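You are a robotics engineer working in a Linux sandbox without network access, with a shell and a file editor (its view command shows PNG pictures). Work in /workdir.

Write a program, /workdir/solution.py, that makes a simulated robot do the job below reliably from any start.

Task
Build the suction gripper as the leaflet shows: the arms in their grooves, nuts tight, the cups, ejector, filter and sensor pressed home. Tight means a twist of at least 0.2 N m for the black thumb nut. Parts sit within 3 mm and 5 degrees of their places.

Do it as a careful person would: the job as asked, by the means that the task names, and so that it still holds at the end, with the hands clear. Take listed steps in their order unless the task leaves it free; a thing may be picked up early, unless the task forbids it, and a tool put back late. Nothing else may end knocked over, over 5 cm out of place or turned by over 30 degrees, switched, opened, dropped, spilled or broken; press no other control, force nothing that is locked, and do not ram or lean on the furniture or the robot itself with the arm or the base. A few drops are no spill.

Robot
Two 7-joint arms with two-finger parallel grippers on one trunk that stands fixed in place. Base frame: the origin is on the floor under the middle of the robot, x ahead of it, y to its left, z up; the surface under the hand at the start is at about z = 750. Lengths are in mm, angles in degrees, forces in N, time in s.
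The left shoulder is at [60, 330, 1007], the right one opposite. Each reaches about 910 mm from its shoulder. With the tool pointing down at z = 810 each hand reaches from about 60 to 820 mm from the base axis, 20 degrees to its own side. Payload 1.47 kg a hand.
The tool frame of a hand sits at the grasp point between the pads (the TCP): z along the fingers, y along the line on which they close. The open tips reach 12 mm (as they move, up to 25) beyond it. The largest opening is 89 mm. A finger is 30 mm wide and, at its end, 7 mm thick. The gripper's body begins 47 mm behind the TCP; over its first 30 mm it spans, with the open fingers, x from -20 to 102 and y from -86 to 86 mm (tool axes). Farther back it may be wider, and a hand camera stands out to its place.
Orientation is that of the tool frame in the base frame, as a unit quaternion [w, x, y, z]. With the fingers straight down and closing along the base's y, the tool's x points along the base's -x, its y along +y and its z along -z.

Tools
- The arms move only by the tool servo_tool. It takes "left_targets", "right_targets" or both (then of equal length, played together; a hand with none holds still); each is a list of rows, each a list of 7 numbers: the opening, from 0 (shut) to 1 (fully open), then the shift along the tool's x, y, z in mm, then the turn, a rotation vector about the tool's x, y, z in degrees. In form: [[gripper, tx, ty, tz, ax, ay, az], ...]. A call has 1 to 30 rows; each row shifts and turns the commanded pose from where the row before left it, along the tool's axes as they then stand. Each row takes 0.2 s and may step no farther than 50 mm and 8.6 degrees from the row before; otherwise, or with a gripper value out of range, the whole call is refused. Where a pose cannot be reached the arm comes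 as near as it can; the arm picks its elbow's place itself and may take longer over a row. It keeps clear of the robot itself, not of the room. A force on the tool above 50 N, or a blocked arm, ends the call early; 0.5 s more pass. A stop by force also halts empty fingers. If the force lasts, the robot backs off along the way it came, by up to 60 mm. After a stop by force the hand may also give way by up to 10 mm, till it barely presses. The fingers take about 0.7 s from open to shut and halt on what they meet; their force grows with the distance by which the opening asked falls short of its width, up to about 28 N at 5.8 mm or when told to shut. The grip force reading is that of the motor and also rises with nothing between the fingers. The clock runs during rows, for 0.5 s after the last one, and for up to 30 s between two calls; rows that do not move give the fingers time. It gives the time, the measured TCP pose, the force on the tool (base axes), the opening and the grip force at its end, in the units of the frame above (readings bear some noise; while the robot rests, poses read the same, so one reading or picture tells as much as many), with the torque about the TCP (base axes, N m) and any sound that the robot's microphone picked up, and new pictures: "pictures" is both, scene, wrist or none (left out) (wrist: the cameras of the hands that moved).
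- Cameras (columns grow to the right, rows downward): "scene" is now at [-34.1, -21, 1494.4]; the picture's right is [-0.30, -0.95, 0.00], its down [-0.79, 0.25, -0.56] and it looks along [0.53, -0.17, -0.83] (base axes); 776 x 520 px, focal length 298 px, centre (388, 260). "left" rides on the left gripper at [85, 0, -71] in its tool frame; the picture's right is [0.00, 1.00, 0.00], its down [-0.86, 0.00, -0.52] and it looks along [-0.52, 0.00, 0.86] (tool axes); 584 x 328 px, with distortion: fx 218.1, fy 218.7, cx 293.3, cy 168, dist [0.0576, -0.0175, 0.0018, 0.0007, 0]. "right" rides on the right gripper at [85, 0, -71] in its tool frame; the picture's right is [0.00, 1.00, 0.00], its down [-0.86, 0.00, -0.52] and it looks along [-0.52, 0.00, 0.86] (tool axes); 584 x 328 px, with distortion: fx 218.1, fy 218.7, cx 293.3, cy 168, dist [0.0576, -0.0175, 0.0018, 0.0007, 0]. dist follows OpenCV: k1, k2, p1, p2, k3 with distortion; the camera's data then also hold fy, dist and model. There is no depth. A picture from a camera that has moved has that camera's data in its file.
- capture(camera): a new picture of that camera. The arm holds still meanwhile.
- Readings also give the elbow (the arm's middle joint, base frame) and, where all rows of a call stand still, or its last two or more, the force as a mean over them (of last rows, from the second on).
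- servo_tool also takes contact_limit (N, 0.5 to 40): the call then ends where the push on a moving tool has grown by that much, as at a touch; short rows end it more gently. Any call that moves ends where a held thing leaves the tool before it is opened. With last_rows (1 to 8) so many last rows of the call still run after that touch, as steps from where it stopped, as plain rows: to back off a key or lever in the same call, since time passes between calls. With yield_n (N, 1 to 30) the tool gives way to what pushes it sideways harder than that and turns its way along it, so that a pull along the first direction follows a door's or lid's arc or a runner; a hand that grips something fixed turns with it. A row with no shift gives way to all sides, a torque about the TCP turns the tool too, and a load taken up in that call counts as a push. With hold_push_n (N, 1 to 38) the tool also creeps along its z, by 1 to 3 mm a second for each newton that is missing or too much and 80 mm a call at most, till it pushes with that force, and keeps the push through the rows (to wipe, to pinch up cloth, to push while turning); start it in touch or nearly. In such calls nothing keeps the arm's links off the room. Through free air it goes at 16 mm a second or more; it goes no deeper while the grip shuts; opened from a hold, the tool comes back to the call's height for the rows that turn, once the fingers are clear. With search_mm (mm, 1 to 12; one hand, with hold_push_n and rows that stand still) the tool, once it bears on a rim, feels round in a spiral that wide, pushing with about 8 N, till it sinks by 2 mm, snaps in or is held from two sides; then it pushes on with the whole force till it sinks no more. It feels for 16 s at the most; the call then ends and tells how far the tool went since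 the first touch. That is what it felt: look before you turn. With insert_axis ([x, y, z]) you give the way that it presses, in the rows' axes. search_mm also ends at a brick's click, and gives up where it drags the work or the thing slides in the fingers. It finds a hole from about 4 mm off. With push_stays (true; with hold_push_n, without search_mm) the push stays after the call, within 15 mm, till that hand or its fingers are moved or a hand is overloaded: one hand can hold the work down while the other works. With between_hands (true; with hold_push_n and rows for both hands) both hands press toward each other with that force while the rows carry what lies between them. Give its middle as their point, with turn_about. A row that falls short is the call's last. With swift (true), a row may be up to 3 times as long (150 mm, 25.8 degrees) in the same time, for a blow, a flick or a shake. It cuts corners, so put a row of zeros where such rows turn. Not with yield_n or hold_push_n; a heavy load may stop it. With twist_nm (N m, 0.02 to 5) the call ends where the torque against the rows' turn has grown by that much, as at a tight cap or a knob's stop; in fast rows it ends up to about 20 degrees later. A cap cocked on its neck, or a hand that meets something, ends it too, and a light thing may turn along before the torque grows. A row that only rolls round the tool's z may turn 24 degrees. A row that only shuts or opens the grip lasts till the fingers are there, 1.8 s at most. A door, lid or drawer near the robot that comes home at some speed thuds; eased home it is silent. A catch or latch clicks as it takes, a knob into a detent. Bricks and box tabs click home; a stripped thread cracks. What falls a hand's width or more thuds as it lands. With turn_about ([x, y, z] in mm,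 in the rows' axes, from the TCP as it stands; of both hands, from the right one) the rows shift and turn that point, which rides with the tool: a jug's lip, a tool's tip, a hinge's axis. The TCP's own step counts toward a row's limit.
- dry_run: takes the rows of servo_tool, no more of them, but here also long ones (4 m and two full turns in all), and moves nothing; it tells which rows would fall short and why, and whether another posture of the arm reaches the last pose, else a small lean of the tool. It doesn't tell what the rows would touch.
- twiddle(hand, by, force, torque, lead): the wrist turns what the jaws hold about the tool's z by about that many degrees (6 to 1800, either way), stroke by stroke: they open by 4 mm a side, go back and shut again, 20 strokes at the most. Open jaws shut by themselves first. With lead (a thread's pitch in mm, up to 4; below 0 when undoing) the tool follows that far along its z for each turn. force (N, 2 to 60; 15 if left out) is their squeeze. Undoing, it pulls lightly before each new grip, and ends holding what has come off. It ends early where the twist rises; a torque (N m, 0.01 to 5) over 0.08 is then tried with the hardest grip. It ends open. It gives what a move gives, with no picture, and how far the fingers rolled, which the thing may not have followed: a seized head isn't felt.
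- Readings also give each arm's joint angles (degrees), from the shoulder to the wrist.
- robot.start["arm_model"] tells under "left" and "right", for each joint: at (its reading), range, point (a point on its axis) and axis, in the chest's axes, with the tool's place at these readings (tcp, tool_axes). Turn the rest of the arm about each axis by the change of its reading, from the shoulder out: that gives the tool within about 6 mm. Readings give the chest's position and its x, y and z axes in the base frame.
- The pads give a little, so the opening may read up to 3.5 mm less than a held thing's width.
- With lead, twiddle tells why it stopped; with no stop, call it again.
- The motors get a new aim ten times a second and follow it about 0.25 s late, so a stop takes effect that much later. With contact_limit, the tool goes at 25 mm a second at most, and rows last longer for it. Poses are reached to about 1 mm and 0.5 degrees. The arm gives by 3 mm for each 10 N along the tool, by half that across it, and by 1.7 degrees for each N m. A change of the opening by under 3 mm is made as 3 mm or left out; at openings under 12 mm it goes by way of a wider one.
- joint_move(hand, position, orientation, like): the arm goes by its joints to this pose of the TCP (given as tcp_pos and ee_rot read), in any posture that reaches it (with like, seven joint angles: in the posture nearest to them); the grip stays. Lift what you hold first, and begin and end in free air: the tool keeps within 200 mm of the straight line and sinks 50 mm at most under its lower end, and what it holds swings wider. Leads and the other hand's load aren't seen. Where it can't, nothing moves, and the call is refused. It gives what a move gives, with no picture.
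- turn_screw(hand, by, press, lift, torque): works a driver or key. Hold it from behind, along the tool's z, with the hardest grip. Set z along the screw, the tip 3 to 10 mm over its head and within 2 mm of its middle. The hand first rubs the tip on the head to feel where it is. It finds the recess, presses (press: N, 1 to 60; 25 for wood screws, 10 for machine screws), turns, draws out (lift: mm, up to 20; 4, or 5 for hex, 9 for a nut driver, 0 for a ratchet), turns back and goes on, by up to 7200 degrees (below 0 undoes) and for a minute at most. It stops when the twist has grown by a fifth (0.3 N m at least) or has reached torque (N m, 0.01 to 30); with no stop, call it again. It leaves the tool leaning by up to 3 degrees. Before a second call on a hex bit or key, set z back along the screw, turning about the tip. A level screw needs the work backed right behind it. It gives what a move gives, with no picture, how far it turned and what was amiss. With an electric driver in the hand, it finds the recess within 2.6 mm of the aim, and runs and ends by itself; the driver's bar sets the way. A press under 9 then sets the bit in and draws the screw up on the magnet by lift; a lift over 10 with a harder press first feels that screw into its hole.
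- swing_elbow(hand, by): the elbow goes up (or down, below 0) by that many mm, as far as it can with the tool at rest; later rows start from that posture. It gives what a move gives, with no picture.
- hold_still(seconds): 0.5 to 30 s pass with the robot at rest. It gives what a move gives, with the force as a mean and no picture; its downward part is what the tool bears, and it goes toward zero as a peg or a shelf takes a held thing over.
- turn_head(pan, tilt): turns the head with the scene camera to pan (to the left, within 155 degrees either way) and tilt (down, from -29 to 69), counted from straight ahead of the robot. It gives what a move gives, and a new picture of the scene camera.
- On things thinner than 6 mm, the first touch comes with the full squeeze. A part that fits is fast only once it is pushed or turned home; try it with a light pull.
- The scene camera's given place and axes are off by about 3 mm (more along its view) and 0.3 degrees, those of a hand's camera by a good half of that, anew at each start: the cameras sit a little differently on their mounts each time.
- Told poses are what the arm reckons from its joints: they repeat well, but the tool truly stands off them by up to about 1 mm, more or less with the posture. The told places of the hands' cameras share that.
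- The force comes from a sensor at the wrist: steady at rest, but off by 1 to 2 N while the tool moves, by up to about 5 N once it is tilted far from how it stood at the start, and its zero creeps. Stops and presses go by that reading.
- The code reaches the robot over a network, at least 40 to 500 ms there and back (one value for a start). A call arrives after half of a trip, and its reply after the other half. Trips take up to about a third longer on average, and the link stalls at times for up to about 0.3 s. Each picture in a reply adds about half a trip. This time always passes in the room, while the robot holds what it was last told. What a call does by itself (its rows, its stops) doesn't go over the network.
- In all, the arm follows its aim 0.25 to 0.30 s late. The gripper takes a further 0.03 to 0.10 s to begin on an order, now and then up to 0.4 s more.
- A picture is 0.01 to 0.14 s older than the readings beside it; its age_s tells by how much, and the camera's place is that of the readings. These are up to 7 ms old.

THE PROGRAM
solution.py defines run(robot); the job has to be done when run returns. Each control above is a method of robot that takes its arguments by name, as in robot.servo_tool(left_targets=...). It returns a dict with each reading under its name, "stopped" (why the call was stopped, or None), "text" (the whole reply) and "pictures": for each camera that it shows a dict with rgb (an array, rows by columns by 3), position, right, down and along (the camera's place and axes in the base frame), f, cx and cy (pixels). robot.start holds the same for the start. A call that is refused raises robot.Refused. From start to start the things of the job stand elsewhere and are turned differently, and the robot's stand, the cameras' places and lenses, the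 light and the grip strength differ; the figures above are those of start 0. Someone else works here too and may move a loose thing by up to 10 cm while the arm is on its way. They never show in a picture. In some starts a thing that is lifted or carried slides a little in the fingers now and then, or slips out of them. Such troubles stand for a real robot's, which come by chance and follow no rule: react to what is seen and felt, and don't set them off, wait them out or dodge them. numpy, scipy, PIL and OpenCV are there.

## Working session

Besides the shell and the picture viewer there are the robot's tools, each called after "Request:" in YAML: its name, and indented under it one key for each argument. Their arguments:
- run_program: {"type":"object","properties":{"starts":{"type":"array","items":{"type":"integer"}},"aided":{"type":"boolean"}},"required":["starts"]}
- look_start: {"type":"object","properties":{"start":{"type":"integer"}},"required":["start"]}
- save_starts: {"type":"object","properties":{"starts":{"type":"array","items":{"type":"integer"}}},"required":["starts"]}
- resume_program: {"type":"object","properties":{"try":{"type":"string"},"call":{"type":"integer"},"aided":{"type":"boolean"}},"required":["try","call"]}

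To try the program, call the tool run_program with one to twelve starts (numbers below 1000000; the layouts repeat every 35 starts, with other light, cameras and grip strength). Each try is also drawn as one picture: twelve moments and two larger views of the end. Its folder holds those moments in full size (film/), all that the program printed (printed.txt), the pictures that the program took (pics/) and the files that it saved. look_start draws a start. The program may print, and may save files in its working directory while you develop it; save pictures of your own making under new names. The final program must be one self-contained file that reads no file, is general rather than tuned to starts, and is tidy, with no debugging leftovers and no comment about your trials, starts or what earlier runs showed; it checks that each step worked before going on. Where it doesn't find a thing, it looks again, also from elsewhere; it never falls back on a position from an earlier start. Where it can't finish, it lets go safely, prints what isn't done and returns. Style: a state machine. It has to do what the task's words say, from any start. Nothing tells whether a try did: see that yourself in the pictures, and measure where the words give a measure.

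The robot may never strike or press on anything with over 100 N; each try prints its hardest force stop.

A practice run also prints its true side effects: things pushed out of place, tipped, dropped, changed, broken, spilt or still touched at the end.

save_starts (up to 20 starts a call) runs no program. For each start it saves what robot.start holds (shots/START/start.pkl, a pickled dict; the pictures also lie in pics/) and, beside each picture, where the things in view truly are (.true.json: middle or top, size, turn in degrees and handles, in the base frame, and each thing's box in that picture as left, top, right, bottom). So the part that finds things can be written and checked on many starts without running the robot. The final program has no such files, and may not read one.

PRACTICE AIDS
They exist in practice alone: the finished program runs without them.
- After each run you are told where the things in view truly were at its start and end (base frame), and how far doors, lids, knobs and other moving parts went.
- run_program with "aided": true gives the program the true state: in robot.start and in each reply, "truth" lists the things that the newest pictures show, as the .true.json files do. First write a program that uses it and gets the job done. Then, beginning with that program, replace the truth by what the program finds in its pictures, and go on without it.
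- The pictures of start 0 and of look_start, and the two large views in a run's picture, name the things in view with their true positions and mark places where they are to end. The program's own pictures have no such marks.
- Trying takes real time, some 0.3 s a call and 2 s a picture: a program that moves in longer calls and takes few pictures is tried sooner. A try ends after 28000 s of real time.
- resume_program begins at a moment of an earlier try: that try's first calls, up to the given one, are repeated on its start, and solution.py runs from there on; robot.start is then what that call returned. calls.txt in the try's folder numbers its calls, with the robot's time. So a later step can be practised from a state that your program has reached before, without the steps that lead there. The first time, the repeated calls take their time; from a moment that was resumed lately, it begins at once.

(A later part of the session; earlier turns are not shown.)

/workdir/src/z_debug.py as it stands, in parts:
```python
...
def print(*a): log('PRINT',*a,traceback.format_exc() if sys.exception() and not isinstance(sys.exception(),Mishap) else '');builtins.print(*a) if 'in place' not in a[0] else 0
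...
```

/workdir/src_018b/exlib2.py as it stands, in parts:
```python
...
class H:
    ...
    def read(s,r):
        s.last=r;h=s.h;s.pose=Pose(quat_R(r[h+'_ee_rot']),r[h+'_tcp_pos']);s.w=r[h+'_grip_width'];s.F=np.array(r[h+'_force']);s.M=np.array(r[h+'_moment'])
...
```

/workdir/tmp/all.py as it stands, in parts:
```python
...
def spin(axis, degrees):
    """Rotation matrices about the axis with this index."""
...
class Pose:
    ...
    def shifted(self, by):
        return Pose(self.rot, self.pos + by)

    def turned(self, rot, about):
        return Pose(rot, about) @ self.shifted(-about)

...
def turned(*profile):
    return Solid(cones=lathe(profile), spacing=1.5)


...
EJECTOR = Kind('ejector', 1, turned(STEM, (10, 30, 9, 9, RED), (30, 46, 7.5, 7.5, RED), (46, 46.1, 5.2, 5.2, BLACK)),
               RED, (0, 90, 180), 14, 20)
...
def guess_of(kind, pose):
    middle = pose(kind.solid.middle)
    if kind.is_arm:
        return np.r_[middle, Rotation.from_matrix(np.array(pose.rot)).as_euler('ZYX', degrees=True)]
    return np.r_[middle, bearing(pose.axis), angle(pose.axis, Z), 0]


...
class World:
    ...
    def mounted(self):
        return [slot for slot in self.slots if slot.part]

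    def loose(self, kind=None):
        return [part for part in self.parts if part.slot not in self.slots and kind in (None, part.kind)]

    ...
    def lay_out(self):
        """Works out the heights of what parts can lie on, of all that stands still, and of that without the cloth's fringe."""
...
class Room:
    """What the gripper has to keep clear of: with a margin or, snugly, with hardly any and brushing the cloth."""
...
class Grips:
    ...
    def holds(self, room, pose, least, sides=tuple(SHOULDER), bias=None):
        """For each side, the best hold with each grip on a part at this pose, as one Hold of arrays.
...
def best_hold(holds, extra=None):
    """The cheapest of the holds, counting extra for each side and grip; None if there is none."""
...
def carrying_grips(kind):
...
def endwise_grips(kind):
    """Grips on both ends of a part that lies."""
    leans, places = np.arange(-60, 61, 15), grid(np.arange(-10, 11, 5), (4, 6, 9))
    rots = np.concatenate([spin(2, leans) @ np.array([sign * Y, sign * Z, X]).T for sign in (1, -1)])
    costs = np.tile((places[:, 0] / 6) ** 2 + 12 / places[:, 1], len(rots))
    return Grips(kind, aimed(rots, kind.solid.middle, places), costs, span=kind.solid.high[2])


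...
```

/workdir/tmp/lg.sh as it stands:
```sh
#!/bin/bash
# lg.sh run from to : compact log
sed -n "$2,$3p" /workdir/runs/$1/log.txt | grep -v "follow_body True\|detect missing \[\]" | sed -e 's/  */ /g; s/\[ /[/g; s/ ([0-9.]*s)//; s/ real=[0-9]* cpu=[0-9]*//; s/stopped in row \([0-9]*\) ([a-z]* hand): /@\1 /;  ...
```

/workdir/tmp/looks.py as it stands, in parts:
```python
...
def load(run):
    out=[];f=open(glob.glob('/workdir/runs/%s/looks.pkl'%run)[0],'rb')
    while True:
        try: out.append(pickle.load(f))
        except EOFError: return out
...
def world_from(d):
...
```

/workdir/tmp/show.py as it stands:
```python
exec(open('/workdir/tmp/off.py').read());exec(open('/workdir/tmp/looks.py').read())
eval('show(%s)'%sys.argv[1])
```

```bash
cd /workdir; tmp/lg.sh 018_start40 1070 1135 190; echo ------; tmp/lg.sh 018_start39 140 225 190
```

```text
 trace ejector q3.5 est [665.8 -14.3 849.2] tilt 0.8 yaw -41.9 | true err [-0.2 -0.3 0.2] tilt 1 yaw 179.0
 follow_part ejector [-0.1 0. 0.4] 0.7
PRINT The ejector is in place. 
CHOOSE t=1605 call=609
 pick filter [484.8 -60.2 769.3] -> filter stages 3: left c38.1 lean 30 alpha 60 roll -6 open 44 at [484.2 -72.5 793.7]
APPROACH t=1605 call=609
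 #610 joint r T12.3 p [301. -559.9 1080.2] F [0.5 -0.6 -0.4] w 88.4 
 #611 joint l T3.1 p [435.5 -32. 883.1] F [-1.7 -0.8 -1. ] w 40.0 
 #612 joint l T1.5 p [479.1 -73.5 848.9] F [-1.7 -1. -0.7] w 40.0 
 #613 l n1 d[0. 0. 0.] T1.3 p [478.9 -73.4 848.5] F [-1.8 -0.9 -0.9] w 44.0 
 #614 look 137
 refresh filter True est [485.7 -57.1 771.7] tilt 59.5 yaw -84.1 | true err [-1.3 3.9 2.7] tilt 90 yaw 11.0
 pick filter [485.7 -57.1 771.7] -> filter stages 3: left c11.8 lean 30 alpha 30 roll -5 open 44 at [485.6 -68.3 792.7]
GRASP t=1623 call=614
 #615 l n1 d[2.1 4.5 -0.9] T2.2 p [480.7 -69.4 847.7] F [-1.5 -0.8 -0.9] w 44.0 
 #616 l n10 d[4. 0.6 -44.8] T2.9 p [485. -69.1 802.7] F [-1.6 -0.5 -1.2] w 44.0 
 #617 l n7 d[0.9 0.1 -10. ] T2.3 p [486.2 -68.8 793.1] F [-1.5 -0.8 -0.6] w 44.0 
 #618 l n1 d[0. 0. 0.] T1.6 p [486.1 -68.9 793.5] F [-1.1 -0.8 -0.5] w 20.4 
 #619 l n5 d[-1.3 -0.2 14.9] T1.9 p [484.7 -68.5 808.2] F [-1.3 -0.8 -1.4] w 20.4 
 #620 l n9 d[-3.6 -0.6 39.8] T2.7 p [480.7 -69.6 848.3] F [-1.4 -0.6 -1.2] w 20.4 
CARRY t=1637 call=620
 #621 look 138
 trace filter q1.8 est [481.2 -56.9 821.3] tilt 67.0 yaw -83.3 | true err [0.2 5.1 -2.7] tilt 90 yaw 12.0
 place socket tilt 0 left c21.6 lean 37 alpha 37 roll 0 open 44 at [536.6 -317.1 804.7]
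 #622 joint l T2.5 p [437.4 -28.2 883.8] F [-1.1 -0.9 -1.1] w 20.4 
 #623 joint l T2.4 p [501.2 -269.7 970.6] F [0.8 -1.4 -0.8] w 20.4 
 #624 joint l T1.6 p [536.8 -317.8 841.1] F [1.2 -1.7 -1.1] w 20.4 
MOUNT t=1644 call=624
 #625 look 139
 trace filter q1.7 est [551.2 -331.6 819. ] tilt 2.0 yaw -35.5 | true err [0.2 -0.6 -5. ] tilt 23 yaw 118.0
PRINT the filter has turned in the fingers. 
RECOVER t=1644 call=625
 #626 l n6 d[0. 0. 15.] T2.7 p [536.9 -317.5 855.6] F [0.6 -1.2 -0.7] w 20.4 
 #627 l n8 d[0.1 0.1 40. ] T2.5 p [536.2 -317.4 895.6] F [0.7 -1.4 -0.5] w 20.4 
CARRY t=1649 call=627
 #628 look 140
 trace filter q2.0 est [549. -329.9 872.1] tilt 17.3 yaw -43.3 | true err [-1. 1.1 -6.9] tilt 23 yaw 117.0
 place socket tilt 0 left c27.5 lean 54 alpha 54 roll -0 open 44 at [527.9 -325.6 800.9]
 #629 joint l T3.7 p [528.3 -325.5 836.9] F [0.6 -2.7 -1.4] w 20.4 
MOUNT t=1652 call=629
 #630 look 141
 trace filter q1.9 est [551.8 -331.6 819.5] tilt 0.1 yaw 14.0 | true err [0.8 0.4 -6.5] tilt 6 yaw 149.0
 #631 l n4 d[-1.5 0.4 -15.8] T2.4 p [526.7 -325.8 821.6] F [0.8 -2.7 -1.5] w 20.4 
 line_up off 1.61
 #632 look 142
 trace filter q2.2 est [550.1 -331.6 804. ] tilt 0.1 yaw 48.4 | true err [1.1 0.4 -7. ] tilt 6 yaw 149.0
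 #633 l n2 d[-0. 0.6 -8.3] T1.9 p [526.6 -324.4 812.6] F [0.2 -2.5 -1.4] w 20.4 
 line_up off 0.75
 #634 look 143
 trace filter q2.2 est [550. -330.5 795.7] tilt 0.5 yaw -71.3 | true err [1. 0.5 -6.3] tilt 6 yaw 149.0
 #635 l n1 d[0.2 -0.6 -0.1] T1.8 p [526.5 -325.7 812.8] F [0.4 -2.7 -1.2] w 20.4 
 line_up off 0.95
INSERT t=1658 call=635
 #636 l n12 d[0. 0. -17.] T3.2 p [527.2 -325.8 801.7] F [1.1 -2.9 -0.7] w 20.4 @12 TOUCH
 #637 l n2 d[0. 0. -2.9] T1.4 p [527.2 -325.9 801.7] F [1.2 -2.9 -0.6] w 20.4 @2 TOUCH
 #638 l n2 d[-0.5 -1.9 0. ] T1.4 p [526.1 -326.7 801.7] F [1.1 -2.2 -0.6] w 20.4 
 #639 l n4 d[1. 3.9 -0. ] T1.8 p [527.2 -323.5 801.8] F [0.9 -4.4 -0.9] w 20.4 
 #640 l n2 d[-0.5 -1.9 0. ] T1.3 p [527.3 -325.2 801.8] F [0.4 -2.9 -1.2] w 20.4 
PRINT the filter did not go in. 
RECOVER t=1668 call=640
 #641 l n5 d[-0. -0. 15.] T1.9 p [526.1 -325.6 816.4] F [0.6 -2.7 -1.4] w 20.4 
 #642 l n8 d[-0. -0. 40.] T2.5 p [527. -325.2 856.5] F [0.7 -2.6 -1.3] w 20.4 
LAY_DOWN t=1672 call=642
 #643 joint l T2.7 p [376.5 -6.1 850.1] F [-0.2 -3.3 -2. ] w 20.4 
LET_GO t=1675 call=643
 #644 l n30 d[0. 0. -44.8] T7.0 p [377.1 -5.9 805.3] F [-0.3 -3.1 -2. ] w 20.4 
------
 line_up off 4.92
 #89 look 23
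 trace long arm q0.1 est [641.4 -233.1 886.6] tilt 1.4 yaw 0.2 | true err [-2.6 -3.1 6.6] tilt 2 yaw -89.0
 #90 r n2 d[0. 0.1 -6.9] T1.3 p [604. -232.1 893.3] F [0.2 -0.5 2.5] w 20.1 
 line_up off 1.18
 #91 look 24
 trace long arm q-0.0 est [642. -233.2 883. ] tilt 2.6 yaw -0.3 | true err [-2. -2.2 9. ] tilt 3 yaw -89.0
 #92 r n1 d[-0.5 -0.5 -2.7] T1.0 p [602.5 -232.8 889.6] F [0. -0.1 1.2] w 20.1 
 line_up off 2.57
 #93 look 25
 trace long arm q0.5 est [639.7 -233.1 877.8] tilt 3.1 yaw 0.7 | true err [-1.3 -2.1 2.8] tilt 2 yaw -89.0
 #94 r n1 d[2. 0. 2.7] T1.1 p [604.7 -232.6 891.6] F [-0.3 0.4 -1.4] w 20.1 
 line_up off 1.12
 #95 look 26
 trace long arm q0.6 est [641.2 -232.9 876.7] tilt 1.0 yaw 0.1 | true err [-0.8 -1.9 2.7] tilt 1 yaw -90.0
 #96 r n1 d[-0.3 -0.5 1.2] T1.1 p [604.1 -233.9 892.5] F [-0.4 0.1 -1.8] w 20.1 
 line_up off 1.02
INSERT t=177 call=96
 #97 r n22 d[0. 0. -31.9] T2.6 p [603.8 -233.3 882. ] F [-0.3 -0.1 -1.5] w 20.1 @10 TOUCH
 #98 r n3 d[0. 0. 0.] T2.8 p [603.5 -232.1 871.9] F [-0.5 -0.3 0.2] w 0.0 the right tool went since the first touch: [-1.5, 0.6, -8.3] | @3 the held thing left the tool
PRINT the long arm is not in the fingers. 
RECOVER t=182 call=98
LET_GO t=182 call=98
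 #99 r n1 d[0. 0. 0.] T1.1 p [603. -232.2 872.3] F [-0.2 0. 0.2] w 41.7 
 #100 r n6 d[0. 0.1 15. ] T1.8 p [603.1 -232.3 886.7] F [-0.2 0.1 0. ] w 42.0 
 #101 r n9 d[0. 0.2 40. ] T2.4 p [603.4 -232.7 927.4] F [-0.5 0.1 -0.1] w 42.0 
SEARCH t=188 call=101
 #102 look 27
 #103 joint r T3.7 p [546. -265.5 1036.5] F [-0.2 0.1 -0.1] w 42.0 
 #104 joint r T1.4 p [605.5 -257.6 906.7] F [-0.8 -0.5 0. ] w 41.7 
 #105 r n1 d[0. 0. 0.] T1.2 p [605.5 -257.1 906.8] F [-0.6 -0.3 0.1] w 88.7 
 #106 look 28
 trace long arm q-1.6 est [641. -233.5 847.9] tilt 0.6 yaw -3.0 | true err [103. -37.5 79.9] tilt 90 yaw 179.0
 follow_part right arm [0.1 0.1 0.2] 3.0
 #107 joint r T4.1 p [535.3 -184.1 917.5] F [-0.9 -0.3 -0.2] w 88.7 
 #108 look 29
 #109 joint r T4.0 p [556.8 -297.3 919.5] F [-0.6 -0.2 0.1] w 88.7 
 #110 look 30
CHOOSE t=202 call=110
 pick long arm [538.5 -196.3 770.3] -> right arm stages 3: right c39.9 lean 43 alpha 45 roll 1 open 42 at [521.7 -117.7 794.3]
APPROACH t=202 call=110
 #111 joint r T27.4 p [521.8 -117.1 849.4] F [-0.8 0. -0.2] w 88.7 
 #112 r n1 d[0. 0. 0.] T1.2 p [521.8 -117.3 849.3] F [-0.7 -0.1 -0.3] w 42.3 
 #113 look 31
 refresh long arm True est [538.7 -196.7 769. ] tilt 88.7 yaw -91.1 | true err [0.7 -0.7 1. ] tilt 90 yaw 179.0
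 pick long arm [538.7 -196.7 769. ] -> right arm stages 3: right c39.5 lean 44 alpha 45 roll -0 open 42 at [521.5 -118.4 793.6]
GRASP t=230 call=113
 #114 r n1 d[-0.4 -1.6 -0.9] T1.9 p [521.9 -118.4 849.4] F [-0.6 0. -0.4] w 42.3 
 #115 r n9 d[0. 0.1 -45. ] T2.4 p [521. -118.1 804.1] F [-0.4 0. 0.2] w 42.3 
 #116 r n7 d[0. 0. -10.] T2.0 p [521.2 -118. 793.9] F [-0.3 0.4 0. ] w 42.3 
 #117 r n1 d[0. 0. 0.] T1.2 p [521.1 -118.5 793.9] F [-0.7 0.1 0. ] w 12.4 
 #118 r n6 d[-0. -0. 15.] T1.8 p [520.6 -118.5 808.4] F [-0.5 0.3 -1.3] w 12.4 
 #119 r n8 d[-0. -0.1 40. ] T2.2 p [521.1 -118.8 848.6] F [-0.4 0. -1.2] w 12.4 
CARRY t=242 call=119
 #120 look 32
 place None tilt 0 right c21.7 lean 45 alpha 45 roll 0 open 42 at [242. -125.7 792.6]
 #122 joint r T3.3 p [459.9 -110.9 856.5] F [-0.4 -0.6 -1.9] w 12.4 
 #123 joint r T2.3 p [242. -125.8 854.9] F [-0.2 0. -1.7] w 12.4 
 #124 joint r T1.1 p [241.9 -125.6 819.8] F [-0.1 -0.6 -0.9] w 12.1 
SET_DOWN t=249 call=124
 #125 look 33
 #126 r n5 d[-0.2 0.4 -21.3] T1.7 p [241.6 -125.2 798.3] F [-0.6 0. -0.3] w 12.1 
 line_up off 0.89
 #127 r n5 d[0. 0. -6.5] T1.7 p [242.2 -125.5 795.2] F [-0.4 -0.3 -0.1] w 12.1 @5 TOUCH
 #128 r n1 d[0. 0. 0.] T1.1 p [242.2 -125.5 795.2] F [-0.2 -0.2 -0.7] w 42.3 
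 #129 r n6 d[0. 0. 15.] T1.8 p [242.1 -125.6 810. ] F [0. 0. -0.3] w 42.3 
 #130 r n8 d[0.1 0. 40. ] T2.2 p [241.5 -125.8 849.9] F [-0.1 0. -0.4] w 42.3 
CHOOSE t=257 call=130
 pick long arm [320. -150. 773.] -> right arm stages 1: right c10.6 lean 0 alpha 0 roll 0 open 42 at [320. -150. 782.]
APPROACH t=257 call=130
 #131 joint r T2.4 p [319.5 -150.6 907.4] F [-0.8 0.1 0.1] w 42.3 
 #132 joint r T1.1 p [319.6 -150. 837.7] F [0.1 -0.1 0.7] w 42.3 
 #133 look 34
 refresh long arm False est [320. -150. 773.] tilt 0.0 yaw 0.0 | true err [6. 32. 1.] tilt 0 yaw 73.0
PRINT The long arm is not where it was. 
SEARCH t=261 call=133
 #134 joint r T3.8 p [582.3 -214.5 887.3] F [-0.6 -0.2 0.1] w 42.3 
 #135 r n1 d[0. 0. 0.] T1.2 p [582.2 -214.5 887.3] F [-0.8 0. -0.1] w 88.7 
 #136 look 35
```

```bash
cd /workdir; tmp/lg.sh 018_start39 112 141 190; echo -----; tmp/lg.sh 018_start81 262 300 190; echo ----; tmp/lg.sh 018_start44 180 212 190
```

```text
 #70 joint r T1.3 p [368.6 -538.5 993.2] F [-0.1 -0.4 0.3] w 52.4 
 #71 joint r T1.3 p [436.4 -466.3 905.5] F [0.1 -0.3 -0.1] w 52.4 
 #72 joint r T1.5 p [482.9 -331.1 844. ] F [-0.1 0.2 -0.3] w 52.4 
 #73 joint r T1.3 p [493.2 -155.9 857.3] F [-0.6 -0.2 0.2] w 52.4 
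 #74 joint r T2.0 p [463.1 -2.5 974.6] F [-0.2 0.1 0.2] w 52.4 
 #75 joint r T2.2 p [510.1 35.7 845.1] F [-0.2 -0.1 0.2] w 52.4 
 #76 r n1 d[0. 0. 0.] T1.0 p [510.1 35.7 845.1] F [-0.2 -0.2 0.2] w 31.6 
 #77 look 20
 refresh long arm True est [548.5 56.1 783.2] tilt 27.5 yaw 164.6 | true err [1.5 -0.9 0.2] tilt 26 yaw -106.0
 pick long arm [548.5 56.1 783.2] -> right arm stages 2: right c28.1 lean 31 alpha 15 roll 27 open 31 at [516.4 58.1 795.7]
GRASP t=155 call=77
 #78 r n1 d[-0.2 -1.9 -0.8] T2.0 p [508.8 33.6 845.2] F [-0.3 -0.4 0.3] w 31.3 
 #79 r n10 d[5.5 20. -39.9] T2.6 p [514.8 53.4 804.7] F [-0.1 -0.4 0.5] w 31.3 
 #80 r n7 d[1.2 4.4 -8.9] T2.0 p [515.2 58.1 796.3] F [0.1 0. 0.3] w 31.3 
 #81 r n1 d[0. 0. 0.] T1.0 p [515.2 58. 796.5] F [0. 0.4 0.8] w 20.1 
 #82 r n6 d[-1.8 -6.7 13.3] T1.8 p [512.8 51.8 809.2] F [-0.3 -0.5 -1.2] w 20.1 
 #83 r n8 d[-4.9 -17.8 35.5] T2.2 p [508.8 34. 844.3] F [-0.3 0.5 -1.4] w 20.1 
CARRY t=167 call=83
 #84 look 21
 trace long arm q-0.5 est [543.1 34.3 825.6] tilt 30.0 yaw -9.2 | true err [-0.9 -3.7 3.6] tilt 31 yaw -104.0
 place right arm tilt 0 right c13.8 lean 28 alpha 28 roll 0 open 42 at [603.9 -231.7 861.1]
 #85 joint r T2.1 p [508.8 33.8 974.8] F [-0.5 -0.4 -1.5] w 20.1 
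 #86 joint r T1.8 p [603.2 -231.6 915.4] F [-0.5 0. -1.6] w 20.1 
MOUNT t=171 call=86
 #87 look 22
 trace long arm q0.2 est [640. -233.3 898.9] tilt 5.8 yaw -0.8 | true err [-2. -3.3 5.9] tilt 8 yaw -90.0
 #88 r n4 d[-0.9 -0.7 -16.6] T1.7 p [602.8 -232.9 898.3] F [-0.7 -0.6 -1.6] w 20.1 
 line_up off 4.92
 #89 look 23
-----
CHOOSE t=308 call=154
 pick thumb nut [433.7 31.5 763.5] -> left nut stages 1: left c20.4 lean 60 alpha 30 roll 0 open 49 at [413.1 28.5 779.3]
APPROACH t=308 call=154
 #155 joint l T2.8 p [609.9 -103.1 982.4] F [1. 1.2 -1.2] w 88.8 
 #156 joint l T2.6 p [413.4 28.8 834.8] F [2.8 2.8 -2.7] w 88.8 
 #157 l n1 d[0. 0. 0.] T1.2 p [413. 28.7 834.5] F [2.6 2.6 -2.4] w 48.8 
 #158 look 39
 refresh thumb nut True est [435.2 31.5 764.7] tilt 100.4 yaw -175.4 | true err [2.2 -0.5 1.7] tilt 90 yaw 5.0
 pick thumb nut [435.2 31.5 764.7] -> left nut stages 2: left c23.1 lean 56 alpha 45 roll -6 open 49 at [413.6 27.5 782.8]
GRASP t=314 call=158
 #159 l n2 d[1.1 -6.6 3.4] T2.8 p [413.9 21.3 837.8] F [2.1 2.7 -2.8] w 48.8 
 #160 l n10 d[-0.5 4.6 -44.8] T2.8 p [414.4 26.4 792.4] F [2.6 2.4 -2.4] w 48.8 
 #161 l n7 d[-0.1 1. -9.9] T2.3 p [413.8 27.2 782.6] F [2.4 2.8 -2.2] w 48.8 
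 #162 l n1 d[0. 0. 0.] T1.1 p [413.7 27.2 782.8] F [2.4 2.5 -2. ] w 26.4 
 #163 l n5 d[0.2 -1.5 14.9] T1.8 p [413.6 25.8 797.8] F [2.6 2.5 -2.6] w 26.4 
 #164 l n9 d[0.4 -4.1 39.8] T2.5 p [414.9 22. 837.9] F [2.2 1.9 -2.5] w 26.4 
CARRY t=328 call=164
 #165 look 40
 trace thumb nut q1.7 est [435.9 25.8 819.8] tilt 99.9 yaw -175.6 | true err [1.9 -0.2 1.8] tilt 90 yaw 104.0
 place left nut tilt 0 left c11.6 lean 44 alpha 44 roll -0 open 49 at [640.1 14.2 866.9]
 #166 joint l T4.7 p [588.3 43.3 977.2] F [0. 0.2 0. ] w 26.4 
 #167 joint l T1.5 p [639.9 13.8 906.9] F [-0.2 1. 0.2] w 26.4 
MOUNT t=334 call=167
 #168 look 41
 trace thumb nut q2.5 est [640. -8.5 892.3] tilt 9.4 yaw 91.3 | true err [0. 0.5 1.3] tilt 10 yaw -85.0
PRINT the thumb nut has turned in the fingers. 
RECOVER t=334 call=168
 #169 l n6 d[0.1 -0. 15. ] T2.5 p [640.2 14.1 922.8] F [0.5 0.7 0.1] w 26.4 
 #170 l n8 d[0.2 -0. 40. ] T2.4 p [640.6 14.8 962.9] F [-0.2 0.8 -0.1] w 26.4 
CARRY t=339 call=170
 #171 look 42
 trace thumb nut q2.5 est [640.5 -8.3 947.8] tilt 9.6 yaw 92.8 | true err [0.5 -0.3 1.8] tilt 10 yaw -85.0
 place left nut tilt 0 left c8.8 lean 35 alpha 35 roll -1 open 49 at [620.6 -8.3 868.7]
 #173 joint l T4.1 p [633.2 53.4 899.1] F [0.6 0.8 -0.3] w 26.0 
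 #174 joint l T3.1 p [621.3 -8.5 908.9] F [1.9 1.7 -2. ] w 26.0 
MOUNT t=346 call=174
 #175 look 43
----
 refresh long arm True est [286. -35.8 762. ] tilt 87.2 yaw 87.2 | true err [-1. 2.2 2. ] tilt 90 yaw -3.0
 pick long arm [286. -35.8 762. ] -> right arm stages 3: right c35.8 lean 12 alpha 75 roll 0 open 42 at [267. 43.4 780.7]
GRASP t=277 call=111
 #112 r n1 d[0.9 1.9 -0.5] T2.6 p [266.9 44.1 835.4] F [-0.1 0.3 0.2] w 42.4 
 #113 r n10 d[-0. -0.4 -45. ] T2.9 p [266.7 44.1 790.5] F [0.3 0.4 0.5] w 42.4 
 #114 r n7 d[-0. -0.1 -10. ] T2.3 p [266.9 43.7 780.7] F [0.2 0.2 0.2] w 42.4 
 #115 r n1 d[0. 0. 0.] T1.5 p [266.8 43.6 780.6] F [0.2 0.2 0.3] w 12.5 
 #116 r n6 d[0. 0.1 15. ] T2.0 p [266.6 43.1 795.1] F [-0.6 0.2 -1.1] w 12.5 
 #117 r n9 d[0. 0.3 40. ] T2.7 p [266.2 43.9 834.7] F [-0.2 -0.2 -1.5] w 12.5 
CARRY t=291 call=117
 #118 look 28
 place None tilt 24 right c22.9 lean 51 alpha 75 roll -0 open 42 at [242. -43.3 807.3]
 #119 joint r T2.5 p [237.2 -8.7 869.8] F [-0.1 0.5 -1.5] w 12.5 
 #120 joint r T3.1 p [242.6 -42.8 833.8] F [-0.7 0.1 -1.4] w 12.5 
SET_DOWN t=296 call=120
 #121 look 29
 #122 r n5 d[-0.4 -0.8 -20.5] T2.7 p [241.9 -43.9 813.5] F [-0.9 0.7 -0.3] w 12.5 
 line_up off 0.51
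 #123 r n5 d[-0. -0. -6.5] T1.8 p [241.2 -44.1 806.9] F [-1.4 0.4 -0.1] w 12.5 
 #124 r n1 d[0. 0. 0.] T1.5 p [241.3 -44.1 807.1] F [-0.4 0.1 0.1] w 41.6 
 #125 r n6 d[-0. -0. 15.] T2.1 p [241.8 -43.8 822.2] F [-0.5 0. -0.3] w 41.6 
 #126 r n8 d[-0.1 -0. 40. ] T2.5 p [241.7 -43.5 862.7] F [-0.5 0.1 0.1] w 41.6 
CHOOSE t=307 call=126
 pick long arm [320. -50. 772.9] -> right arm stages 1: right c8.1 lean 0 alpha 0 roll 0 open 42 at [320. -50. 781.9]
APPROACH t=307 call=126
 #127 joint r T2.9 p [320.1 -50.1 906.5] F [-0.3 -0.3 0.2] w 41.6 
 #128 joint r T1.3 p [320.4 -50.5 837.2] F [0.1 0. -0.2] w 41.6 
 #129 look 30
 refresh long arm False est [320. -50. 772.9] tilt 0.0 yaw 0.0 | true err [3. 25. 0.9] tilt 0 yaw -104.0
PRINT The long arm is not where it was. 
SEARCH t=311 call=129
 #130 joint r T5.5 p [292.9 -24.6 934.1] F [-0.5 0. 0. ] w 41.6 
 #131 r n1 d[0. 0. 0.] T1.5 p [293.1 -24.5 934.3] F [-0.5 0. 0. ] w 88.9 
```

```bash
cd /workdir; python tmp/show.py "'018_start39',[21,22,23,26],zoom=1,size=0,cols=2,plain=False" && echo ok
```

```text
ok
```

View /workdir/tmp/o.png

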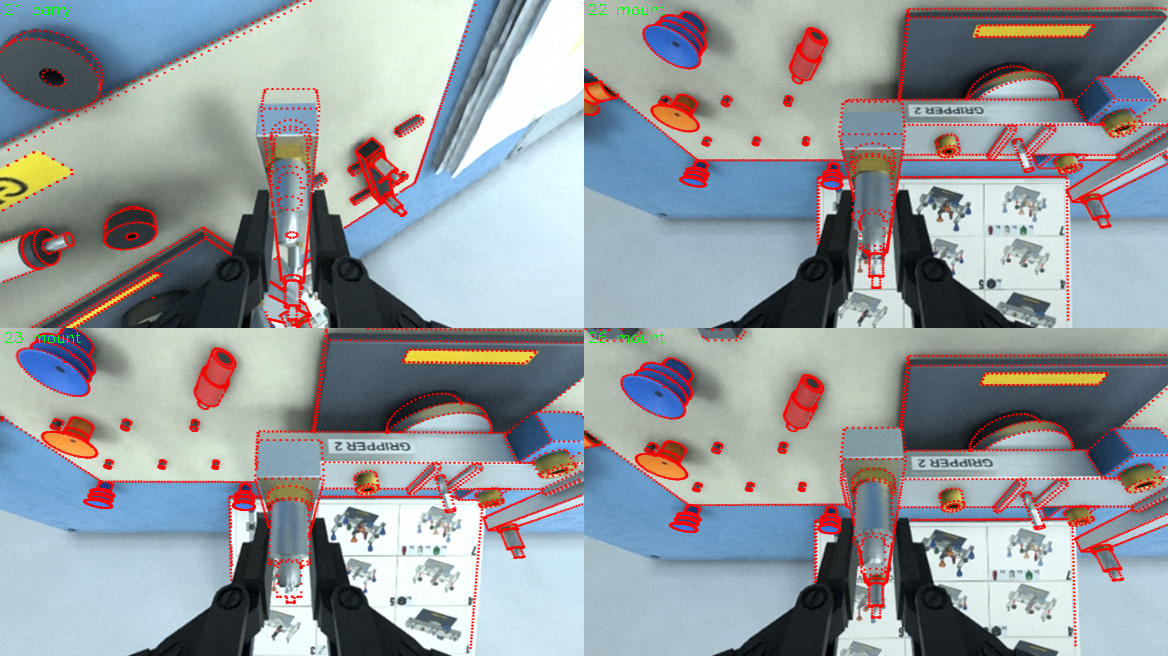

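```bash
cd /workdir; awk 'length>120{print FILENAME":"FNR": "length}' src/[a-g]_*.py src/colours.txt; cat src/d_vision.py; cut -c1-140 src/colours.txt | head -8; wc src/colours.txt
```

```text
src/b_models.py:35: 122
src/b_models.py:88: 123
src/c_hands.py:143: 123
src/d_vision.py:206: 123
src/e_world.py:246: 136
src/e_world.py:321: 121
src/e_world.py:322: 121
src/e_world.py:330: 123
src/e_world.py:334: 124
src/e_world.py:436: 127
src/e_world.py:512: 121
src/e_world.py:515: 126
src/e_world.py:523: 123
src/e_world.py:563: 123
src/f_plan.py:284: 121
src/f_plan.py:448: 121
src/f_plan.py:472: 121
src/g_job.py:55: 121
src/g_job.py:82: 128
src/g_job.py:278: 126
src/g_job.py:325: 123
src/g_job.py:519: 122

# ---------------------------------------------------------------- pictures

# How each material looks under balanced light, once lit and once shaded: share, then mean and spread of
# log brightness, log red/green and log blue/green, and how the last two change with the first. In hundredths.
COLOURS = np.array([
#COLOURS
]).reshape(-1, 2, 9) / 100
DARK = 10.0
GLARE_SPREAD = np.float32(0.05)
EDGE_WORTH = 5.0
VARIED = (OTHER, STEEL, PAPER, CLOTH)


def colour_features(rgb):
    red, green, blue = np.moveaxis(np.log(rgb + np.float32(DARK)), -1, 0)
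    return (red + green + blue) / 3, red - green, blue - green


def usual_rgb(material):
    bright, red, blue = np.moveaxis(COLOURS[material, 0, 1:4], -1, 0)
    return np.exp((bright - (red + blue) / 3)[..., None] + np.stack([red, 0 * red, blue], -1)) - DARK


def likeness(material, features, glare):
    """Log density of the pixels' colours for a material. A pixel that glares may be brighter, and has no sure hue."""
    best = np.full(glare.shape, -np.inf, np.float32)
    for row in COLOURS[material].astype(np.float32):
        (share,), mean, spread, slope = np.split(row, (1, 4, 7))
        bright = features[0] - mean[0]
        bright[glare] = np.maximum(bright[glare], 0)
        off = (bright / spread[0]) ** 2
        for i in (1, 2):
            hue = features[i] - mean[i] - slope[i - 1] * bright
            off += (hue / np.where(glare, max(spread[i], GLARE_SPREAD), spread[i])) ** 2
        peak = np.log(share / np.where(glare, 2 * GLARE_SPREAD ** 3, spread.prod())) - 2.76
        best = np.maximum(best, peak - 5.5 * np.log1p(off / 8))
    return best


@functools.lru_cache(maxsize=None)
def straightening(lens, distortion, focal, size):
    fx, fy, cx, cy = lens
    return cv2.initUndistortRectifyMap(
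        np.array([[fx, 0, cx], [0, fy, cy], [0, 0, 1]]), np.array(distortion), None,
        np.array([[focal, 0, cx], [0, focal, cy], [0, 0, 1]]), size, cv2.CV_32FC1)


@functools.lru_cache(maxsize=4)
def smoothed(view):
    return cv2.GaussianBlur(view.rgb.astype(np.float32), (0, 0), 0.6)


def crisp(rgb):
    """The picture with each pixel of a blurred edge given the colour of the edge's nearer side."""
    image = cv2.GaussianBlur(rgb.astype(np.float32), (0, 0), 0.6)
    across_x, across_y = cv2.Sobel(image, -1, 1, 0), cv2.Sobel(image, -1, 0, 1)
    way = np.arctan2(2 * dot(across_x, across_y), dot(across_x, across_x) - dot(across_y, across_y)) / 2
    pixels = np.moveaxis(np.indices(way.shape, np.float32)[::-1], 0, -1)
    one, other = (cv2.remap(image, pixels + reach * np.dstack([np.cos(way), np.sin(way)]), None, cv2.INTER_LINEAR,
                            borderMode=cv2.BORDER_REPLICATE) - image for reach in (1.5, -1.5))
    nearer = np.where((norm(one) < norm(other))[..., None], one, other)
    return np.round(image + nearer * (dot(one, other) < 0)[..., None]).astype(np.uint8)


class View:
    """A hand camera's picture, freed of its distortion."""

    def __init__(self, hand, picture):
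        left, _, right = np.linalg.svd(np.stack([picture['right'], picture['down'], picture['along']], 1))
        self.hand, self.width = hand, hand.width
        self.tool = Pose(left @ right, picture['position']) @ CAMERA_MOUNT.inverse()
        self.focal, self.centre = 1.05 * picture['f'], vec(picture['cx'], picture['cy']) - 0.5
        self.size = np.array(picture['rgb'].shape[1::-1])
        lens = (picture['f'], picture.get('fy', picture['f']), *self.centre)
        maps = straightening(lens, tuple(picture.get('dist', np.zeros(5))), self.focal, tuple(self.size.tolist()))
        self.rgb = cv2.remap(np.ascontiguousarray(picture['rgb']), *maps, cv2.INTER_CUBIC,
                             borderMode=cv2.BORDER_REPLICATE)
        self.crisp, self.gain = crisp(self.rgb), np.ones(3, np.float32)

    @property
    def camera(self):
        return self.tool @ self.hand.camera

    @property
    def smooth(self):
        return smoothed(self)

    def project(self, points):
        """Pixels and depths of points."""
        camera = self.camera
        local = (points - camera.pos) @ camera.rot
        return self.focal * local[..., :2] / np.maximum(local[..., 2:], 5) + self.centre, local[..., 2]

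    def rays(self, pixels):
        """The way from the camera through each pixel, for each mm of depth."""
        rot = self.camera.rot
        return (pixels - self.centre) / self.focal @ rot[:, :2].T + rot[:, 2]

    def frames(self, pixels, border=0):
        return ((pixels >= border) & (pixels <= self.size - 1 - border)).all(-1)

    def sample(self, image, pixels, how=cv2.INTER_LINEAR):
        return cv2.remap(image, pixels.astype(np.float32), None, how)

    def balance(self, things):
        """Sets the colour gains that give the table and the board their usual colours."""
        patch = Patch(self, things, step=6)
        ratio = np.log(usual_rgb(patch.material) / np.maximum(self.rgb[patch.window], 5))
        level, board, plain = ratio.mean(-1), patch.material == BOARD, np.isin(patch.material, (TABLE, BOARD))
        if board.sum() > 300:
            self.hand.tint = np.median((ratio - level[..., None])[board], 0)
        if plain.sum() > 100:
            self.gain = np.exp(np.percentile(level[plain], 40) + self.hand.tint).astype(np.float32)


class Patch:
    """A part of a view, with the depth and the material that the known things give each of its pixels."""

    def __init__(self, view, things, around=None, step=1, jaws_hide=True):
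        self.view, self.step = view, step
        self.low, high = np.zeros(2, int), view.size
        if around is not None:
            pixels, _ = view.project(around)
            self.low = np.clip(pixels.min(0), 0, view.size - 1).astype(int)
            high = np.clip(pixels.max(0) + 1, self.low + 1, view.size).astype(int)
        self.window = np.s_[self.low[1]:high[1]:step, self.low[0]:high[0]:step]
        self.pixels = np.stack(np.meshgrid(*[np.arange(a, b, step) for a, b in zip(self.low, high)]), -1)
        self.eye, self.rays = view.camera.pos, view.rays(self.pixels).astype(np.float32)
        self.depth = np.full(self.pixels.shape[:2], np.inf, np.float32)
        self.material = np.full(self.depth.shape, OTHER, np.uint8)
        for solid, pose in things + [(jaws(round(view.width)), view.tool)] * jaws_hide:
            self.paint(solid, pose)

    def paint(self, solid, pose):
        pixels, depths = self.view.project(pose(solid.corners))
        cells = (pixels - self.low) / self.step
        cut = (depths.min(1) < 5)[:, None]
        size = self.depth.shape[::-1]
        lows = np.clip(np.where(cut, 0, cells.min(1)), 0, size).astype(int)
        highs = np.clip(np.where(cut, size, cells.max(1) + 1), 0, size).astype(int)
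        for piece in np.flatnonzero((highs > lows).all(1) & (depths.max(1) > 5)):
            box = np.s_[lows[piece, 1]:highs[piece, 1], lows[piece, 0]:highs[piece, 0]]
            depth = solid.cast(pose, self.eye, self.rays[box].reshape(-1, 3), [piece])[0].reshape(self.depth[box].shape)
            self.material[box][depth < self.depth[box]] = solid.material[piece]
            self.depth[box] = np.minimum(depth, self.depth[box])

    def look_up(self, image, pixels):
        cells = np.clip(np.round((pixels - self.low) / self.step).astype(int), 0, np.array(image.shape[1::-1]) - 1)
        return image[cells[..., 1], cells[..., 0]]

    def clipped(self):
        """Which colours of the pale pixels are overexposed."""
        raw = self.view.crisp[self.window]
        return (raw > 248) & ((raw * self.view.gain).min(-1, keepdims=True) > 130)

    def features(self):
        rgb = self.view.crisp[self.window] * self.view.gain
        return colour_features(np.where(self.clipped, rgb.max(-1, keepdims=True), rgb))

    def likeness(self):
        glare = self.clipped.any(-1)
        return np.array([likeness(material, self.features, glare) for material in range(len(COLOURS))])

    def nearest(self):
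        """The least depth of the known things round each pixel."""
        return cv2.erode(np.minimum(self.depth, 1e4), np.ones((3, 3), np.uint8))

    def expected(self):
        """How well the known things in and next to each pixel, or else anything unknown, account for its colour."""
        best = self.likeness.max(0) - 3
        reach = np.ones((5, 5) if self.step == 1 else (3, 3), np.uint8)
        for material in np.unique(self.material):
            near = cv2.dilate((self.material == material).view(np.uint8), reach) > 0
            np.maximum(best, self.likeness[material], out=best, where=near)
        return best

    def evidence(self, material, shades=()):
        """How much better this material, also in deep shades, accounts for each pixel than the known things do."""
        bright, *hues = self.features
        shaded = [likeness(material, (bright + shade, *hues), self.clipped.any(-1)) - 1 for shade in shades]
        return np.maximum(np.max([self.likeness[material], *shaded], 0) - self.expected, -3)


class Witness:
    """Tells how well a solid at given poses accounts for what a view shows round some place."""

    def __init__(self, view, things, solid, around, budget, shades):
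        pixels, _ = view.project(around)
        outline = cv2.convexHull(np.clip(pixels, -view.size, 2 * view.size).astype(np.float32))
        step = int(np.clip(np.sqrt(cv2.contourArea(outline) / budget) + 0.5, 1, 6))
        patch = Patch(view, things, around, step)
        inside = np.zeros(patch.depth.shape, np.uint8)
        cv2.fillConvexPoly(inside, np.round((outline - patch.low) / step).astype(np.int32), 1)
        inside = inside > 0
        self.solid, self.eye, self.area = solid, patch.eye, step * step
        self.rays, self.nearest = patch.rays[inside], patch.nearest[inside] + 12
        evidence = {material: patch.evidence(material, shades)[inside] for material in set(solid.material)}
        self.evidence = np.repeat([evidence[material] for material in solid.material], 3, 0)
        number = np.where(inside, np.cumsum(inside).reshape(inside.shape) - 1, -1)
        pairs = np.c_[np.r_[number[1:].ravel(), number[:, 1:].ravel()], np.r_[number[:-1].ravel(), number[:, :-1].ravel()]]
        self.one, self.other = pairs[pairs.min(1) >= 0].T
        shade = np.log(view.smooth[patch.window][inside] + 2 * DARK)
        contrast = norm(shade[self.one] - shade[self.other])
        self.edges = (EDGE_WORTH / step * (contrast / (contrast + 0.06 * step ** 0.5) - 0.55)).astype(np.float32)

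    def judge(self, poses):
        """The evidence of colours and edges summed over the pixels that the solid would show in, and the
        number of pixels that it would cover."""
        depth, faces = self.solid.cast(poses, self.eye, self.rays)
        covered, seen = np.isfinite(depth), depth < self.nearest
        colours = (self.evidence[faces, np.arange(len(self.rays))] * seen).sum(-1)
        faces = (faces + 1) * seen
        edges = (faces[..., self.one] != faces[..., self.other]) @ self.edges
        return (colours + edges) * self.area, covered.sum(-1) * self.area


def trace_edges(patch, solid, pose, reach):
    """Looks for the solid's edges up to reach pixels from where they should show. For each edge point that
    should show it gives the point, how its pixel moves across the edge with it, the offset found and a weight."""
    view, camera = patch.view, patch.view.camera
    points, tangents = solid.edges(pose.inverse()(camera.pos))
    points, tangents = pose(points), tangents @ pose.rot.T
    pixels, depths = view.project(points)
    keep = view.frames(pixels, 4) & (depths > 20)
    points, tangents, pixels, depths = points[keep], tangents[keep], pixels[keep], depths[keep]
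    normals = unit(view.project(points + 0.1 * tangents)[0] - pixels)[:, ::-1] * (1, -1)
    probes = pixels + vec(0, 0.7, -0.7)[:, None, None] * normals
    own, faces = solid.cast(pose, camera.pos, view.rays(probes.reshape(-1, 2)))
    own, material = own.reshape(3, -1), solid.material[faces.reshape(3, -1) // 3]
    material = np.where(np.isfinite(own), material, patch.look_up(patch.material, probes))
    own = np.minimum(own, 1e4)
    hidden = patch.look_up(patch.nearest, pixels + vec(0, 1.5, -1.5)[:, None, None] * normals).min(0) < depths - 5
    keep = ~hidden & (own[0] > depths - 2.3) & ((material[1] != material[2]) | (abs(own[1] - own[2]) > 4))
    if not keep.any():
        return np.zeros((0, 3)), np.zeros((0, 3)), np.zeros(0), np.zeros(0)
    points, pixels, depths, normals, sides = points[keep], pixels[keep], depths[keep], normals[keep], material[1:, keep]

    steps = np.arange(-reach - 0.5, reach + 0.6, 0.5)
    profile = view.sample(view.smooth, pixels[:, None] + steps[:, None] * normals[:, None], cv2.INTER_CUBIC) * view.gain
    change, steps = profile[:, 2:] - profile[:, :-2], steps[1:-1]
    contrast = usual_rgb(sides[0]) - usual_rgb(sides[1])
    foreseen = (norm(contrast) > 70) & ~np.isin(sides, VARIED).any(0)
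    strength = np.where(foreseen[:, None], dot(change, unit(contrast)[:, None]), norm(change))
    peak = np.clip((strength * np.exp(-0.5 * (steps / reach) ** 2)).argmax(1), 1, len(steps) - 2)
    before, top, after = (strength[np.arange(len(peak)), peak + k] for k in (-1, 0, 1))
    offsets = steps[peak] + 0.5 * np.clip(0.5 * (before - after) / np.minimum(before - 2 * top + after, -1e-6), -1, 1)
    weights = np.minimum(top / 30, 1) * ((top >= np.maximum(before, after) - 1) & (top > 7))
    slope = np.c_[view.focal * normals, -dot(pixels - view.centre, normals)] / depths[:, None]
    return points, slope @ camera.rot.T, offsets, weights


class Fit:
    """A rigid group of (solid, place) whose pose is to be fitted to the edges in some patches. spread is the doubt
    about it for each of six moves: shifts and turns in frame, by default along its axes. A carried group rides
    with the tool."""

    def __init__(self, members, pose, spread, patches=(), frame=None, moves=np.eye(6), carried=False):
        self.members, self.patches, self.moves, self.carried = members, patches, moves, carried
        self.frame = pose if frame is None else frame
        self.local = self.frame.inverse() @ pose
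        self.spread, self.moved = np.array(spread, float), np.zeros(6)
        self.support = 0.0      # the share of its edges that show

    def pose_after(self, moved):
        rows = moved @ self.moves
        return self.frame @ Pose(turn(rows[..., 3:]), rows[..., :3]) @ self.local

    @property
    def pose(self):
        return self.pose_after(self.moved)

    def lever(self, points, slopes, base):
        frame = base @ self.frame
        arms, slopes = frame.inverse()(points) - (self.moved @ self.moves)[:3], slopes @ frame.rot
        return np.c_[slopes, np.radians(np.cross(arms, slopes))] @ self.moves.T

    def solved(self, reaches=(4, 3, 2, 2)):
        fit_edges([self], reaches)
        return self


def fit_edges(fits, reaches, cameras=None):
    """Moves the fits, and those of the hands' cameras if given, till the edges meet those in the pictures."""
    cameras = cameras or {}
    every = [*fits, *cameras.values()]
    columns = {fit: np.s_[6 * i:6 * i + 6] for i, fit in enumerate(every)}
    stiffness = np.concatenate([fit.spread for fit in every]) ** -2
    for reach in reaches:
        normal, pull = np.diag(stiffness), -stiffness * np.concatenate([fit.moved for fit in every])
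        for fit in fits:
            found = [np.zeros(0, bool)]
            for patch, (solid, place) in itertools.product(fit.patches, fit.members):
                view = patch.view
                base = view.tool if fit.carried else Pose()
                points, slopes, offsets, weights = trace_edges(patch, solid, base @ fit.pose @ place, reach)
                found.append((weights > 0) & (abs(offsets) < 1))
                lever = np.zeros((len(points), len(pull)))
                lever[:, columns[fit]] = fit.lever(points, slopes, base)
                if view.hand in cameras:
                    lever[:, columns[cameras[view.hand]]] = -cameras[view.hand].lever(points, slopes, view.tool)
                weights = 2 * weights / (1 + (offsets / (0.2 * reach)) ** 2) / (1 + len(points) / 400)
                normal += lever.T @ (lever * weights[:, None])
                pull += lever.T @ (weights * offsets)
            found = np.concatenate(found)
            fit.support = found.sum() / max(len(found), 20)
        step = np.linalg.solve(normal, pull)
        for fit in every:
            fit.moved += step[columns[fit]]
        for hand, fit in cameras.items():
            hand.camera = fit.pose

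    50, 490, 0, 0, 80, 15, 15, 0, 0, 50, 490, 0, 0, 80, 15, 15, 0, 0,  # other
    88, 501, -24, 18, 13, 4, 2, 16, -11, 12, 458, -23, 19, 33, 4, 3, -1, 2,  # table
    88, 525, 4, -11, 12, 1, 1, 0, 0, 12, 477, 4, -11, 33, 2, 2, 1, -1,  # board
    81, 531, 0, -1, 29, 2, 2, 6, -2, 17, 498, 1, -8, 15, 2, 2, 0, 4,  # silver
    72, 498, -1, -1, 32, 2, 2, 5, -2, 25, 480, 2, -10, 22, 3, 5, 0, 5,  # steel
    70, 470, 15, -53, 35, 3, 10, -5, 18, 30, 405, 10, -36, 50, 5, 11, -2, 0,  # brass
    67, 439, -3, 3, 33, 2, 3, 5, -6, 31, 378, 0, -4, 24, 3, 4, 3, -4,  # black
    63, 462, -6, 7, 19, 2, 2, 6, -6, 36, 407, -6, 4, 26, 3, 4, 7, -9,  # plate
  20  400 1634 src/colours.txt
```

```bash
cd /workdir; cat tmp/plan_a.txt | cut -c1-300 | grep -B1 "none\|NO \|RESCUE" | grep -v "^   left arm .*ASIDE" ; grep -c layout tmp/plan_a.txt; pgrep -f plan.py
```

```text
   far cup of the left arm      |RESCUE [ 816. -105.  771.] r lean27 a150 op52 c 5.8 | [400   0 771] t156 r lean36 a120 op52 c32.6 -> rest95 25 | [400   0 763] t83 l lean53 a 30 op52 c16.2 -> slot 30 12s
layout 32 [ 640. -120.]
   left arm                     |RESCUE [ 726. -169.  767.] r lean 0 a 90 op68 c 2.9 | [729  48 780] t0 r lean30 a 30 op42 c20.0 -> rest0 30 | [671 238 788] t0 l lean 0 a  0 op42 c 2.8 -> slot  0 6s
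--
   ejector                      |(none [ 855. -252.  759.]) |NO PICK |F l6 0s
25
11545
```

```bash
cd /workdir; cat > tmp/t32.py <<'E'
exec(open('tmp/off.py').read());exec(open('tmp/looks.py').read())
ns=sorted(int(f.split('_')[-1][:-4]) for f in glob.glob('runs/017_start25/state_*.pkl'));print(ns)
rng=np.random.default_rng(0)
for n in ns[0],[k for k in ns if k<560][-1]:
    w=world_from(pickle.load(open('runs/017_start25/state_%d.pkl'%n,'rb')))
    part=w.loose(EJECTOR)[0];print(n,part.middle,guess_of(EJECTOR,part.pose),w.board.pos,w.leaflet.pos,len(w.mounted()));p0=part.pose;l0=w.leaflet
    for k in range(10):
        part.pose=p0.turned(spin(2,rng.normal()*3),part.middle).shifted(rng.normal(size=3)*(1,1,.3));w.leaflet=l0.shifted(rng.normal(size=3)*(1.5,2,0));w.lay_out()
        room=Room(w,[part]);out=[]
        for g in carrying_grips(EJECTOR),endwise_grips(EJECTOR):
            H=g.holds(room,part.pose,2.2);h=best_hold(H);out.append(h and (round(float(h.cost),1),int(np.isfinite(H[h.side].cost).sum())))
        print('  ',out)
E
python tmp/t32.py
```

```text
[22, 40, 76, 106, 134, 150, 181, 200, 233, 252, 284, 303, 342, 377, 410, 447, 490, 526, 554, 589, 613, 640, 653, 675, 694, 741, 773, 808, 836, 869]
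22 [ 854.73 -253.16  759.06] [ 854.73 -253.16  759.06  -97.73   90.      0.  ] [640.18 -20.34 758.06] [829.37  29.3  750.  ] 0
   [None, (12.3, 34)]
   [None, (10.7, 28)]
   [(27.1, 3), (7.5, 28)]
   [None, (9.4, 48)]
   [None, (12.8, 28)]
   [None, (10.3, 42)]
   [None, (5.4, 40)]
   [None, (10.6, 42)]
   [None, (13.2, 30)]
   [None, (7.9, 36)]
554 [398.92   0.11 759.06] [398.92   0.11 759.06 -99.24  90.     0.  ] [640.18 -20.34 758.06] [829.37  29.3  750.  ] 12
   [(2.9, 121), (2.4, 194)]
   [(2.8, 129), (2.3, 198)]
   [(2.6, 134), (2.3, 198)]
   [(2.8, 129), (2.3, 198)]
   [(2.7, 132), (2.3, 198)]
   [(3.1, 105), (2.6, 162)]
   [(2.9, 121), (2.4, 194)]
   [(2.8, 129), (2.3, 194)]
   [(2.9, 113), (2.4, 194)]
   [(2.7, 135), (2.3, 199)]
```

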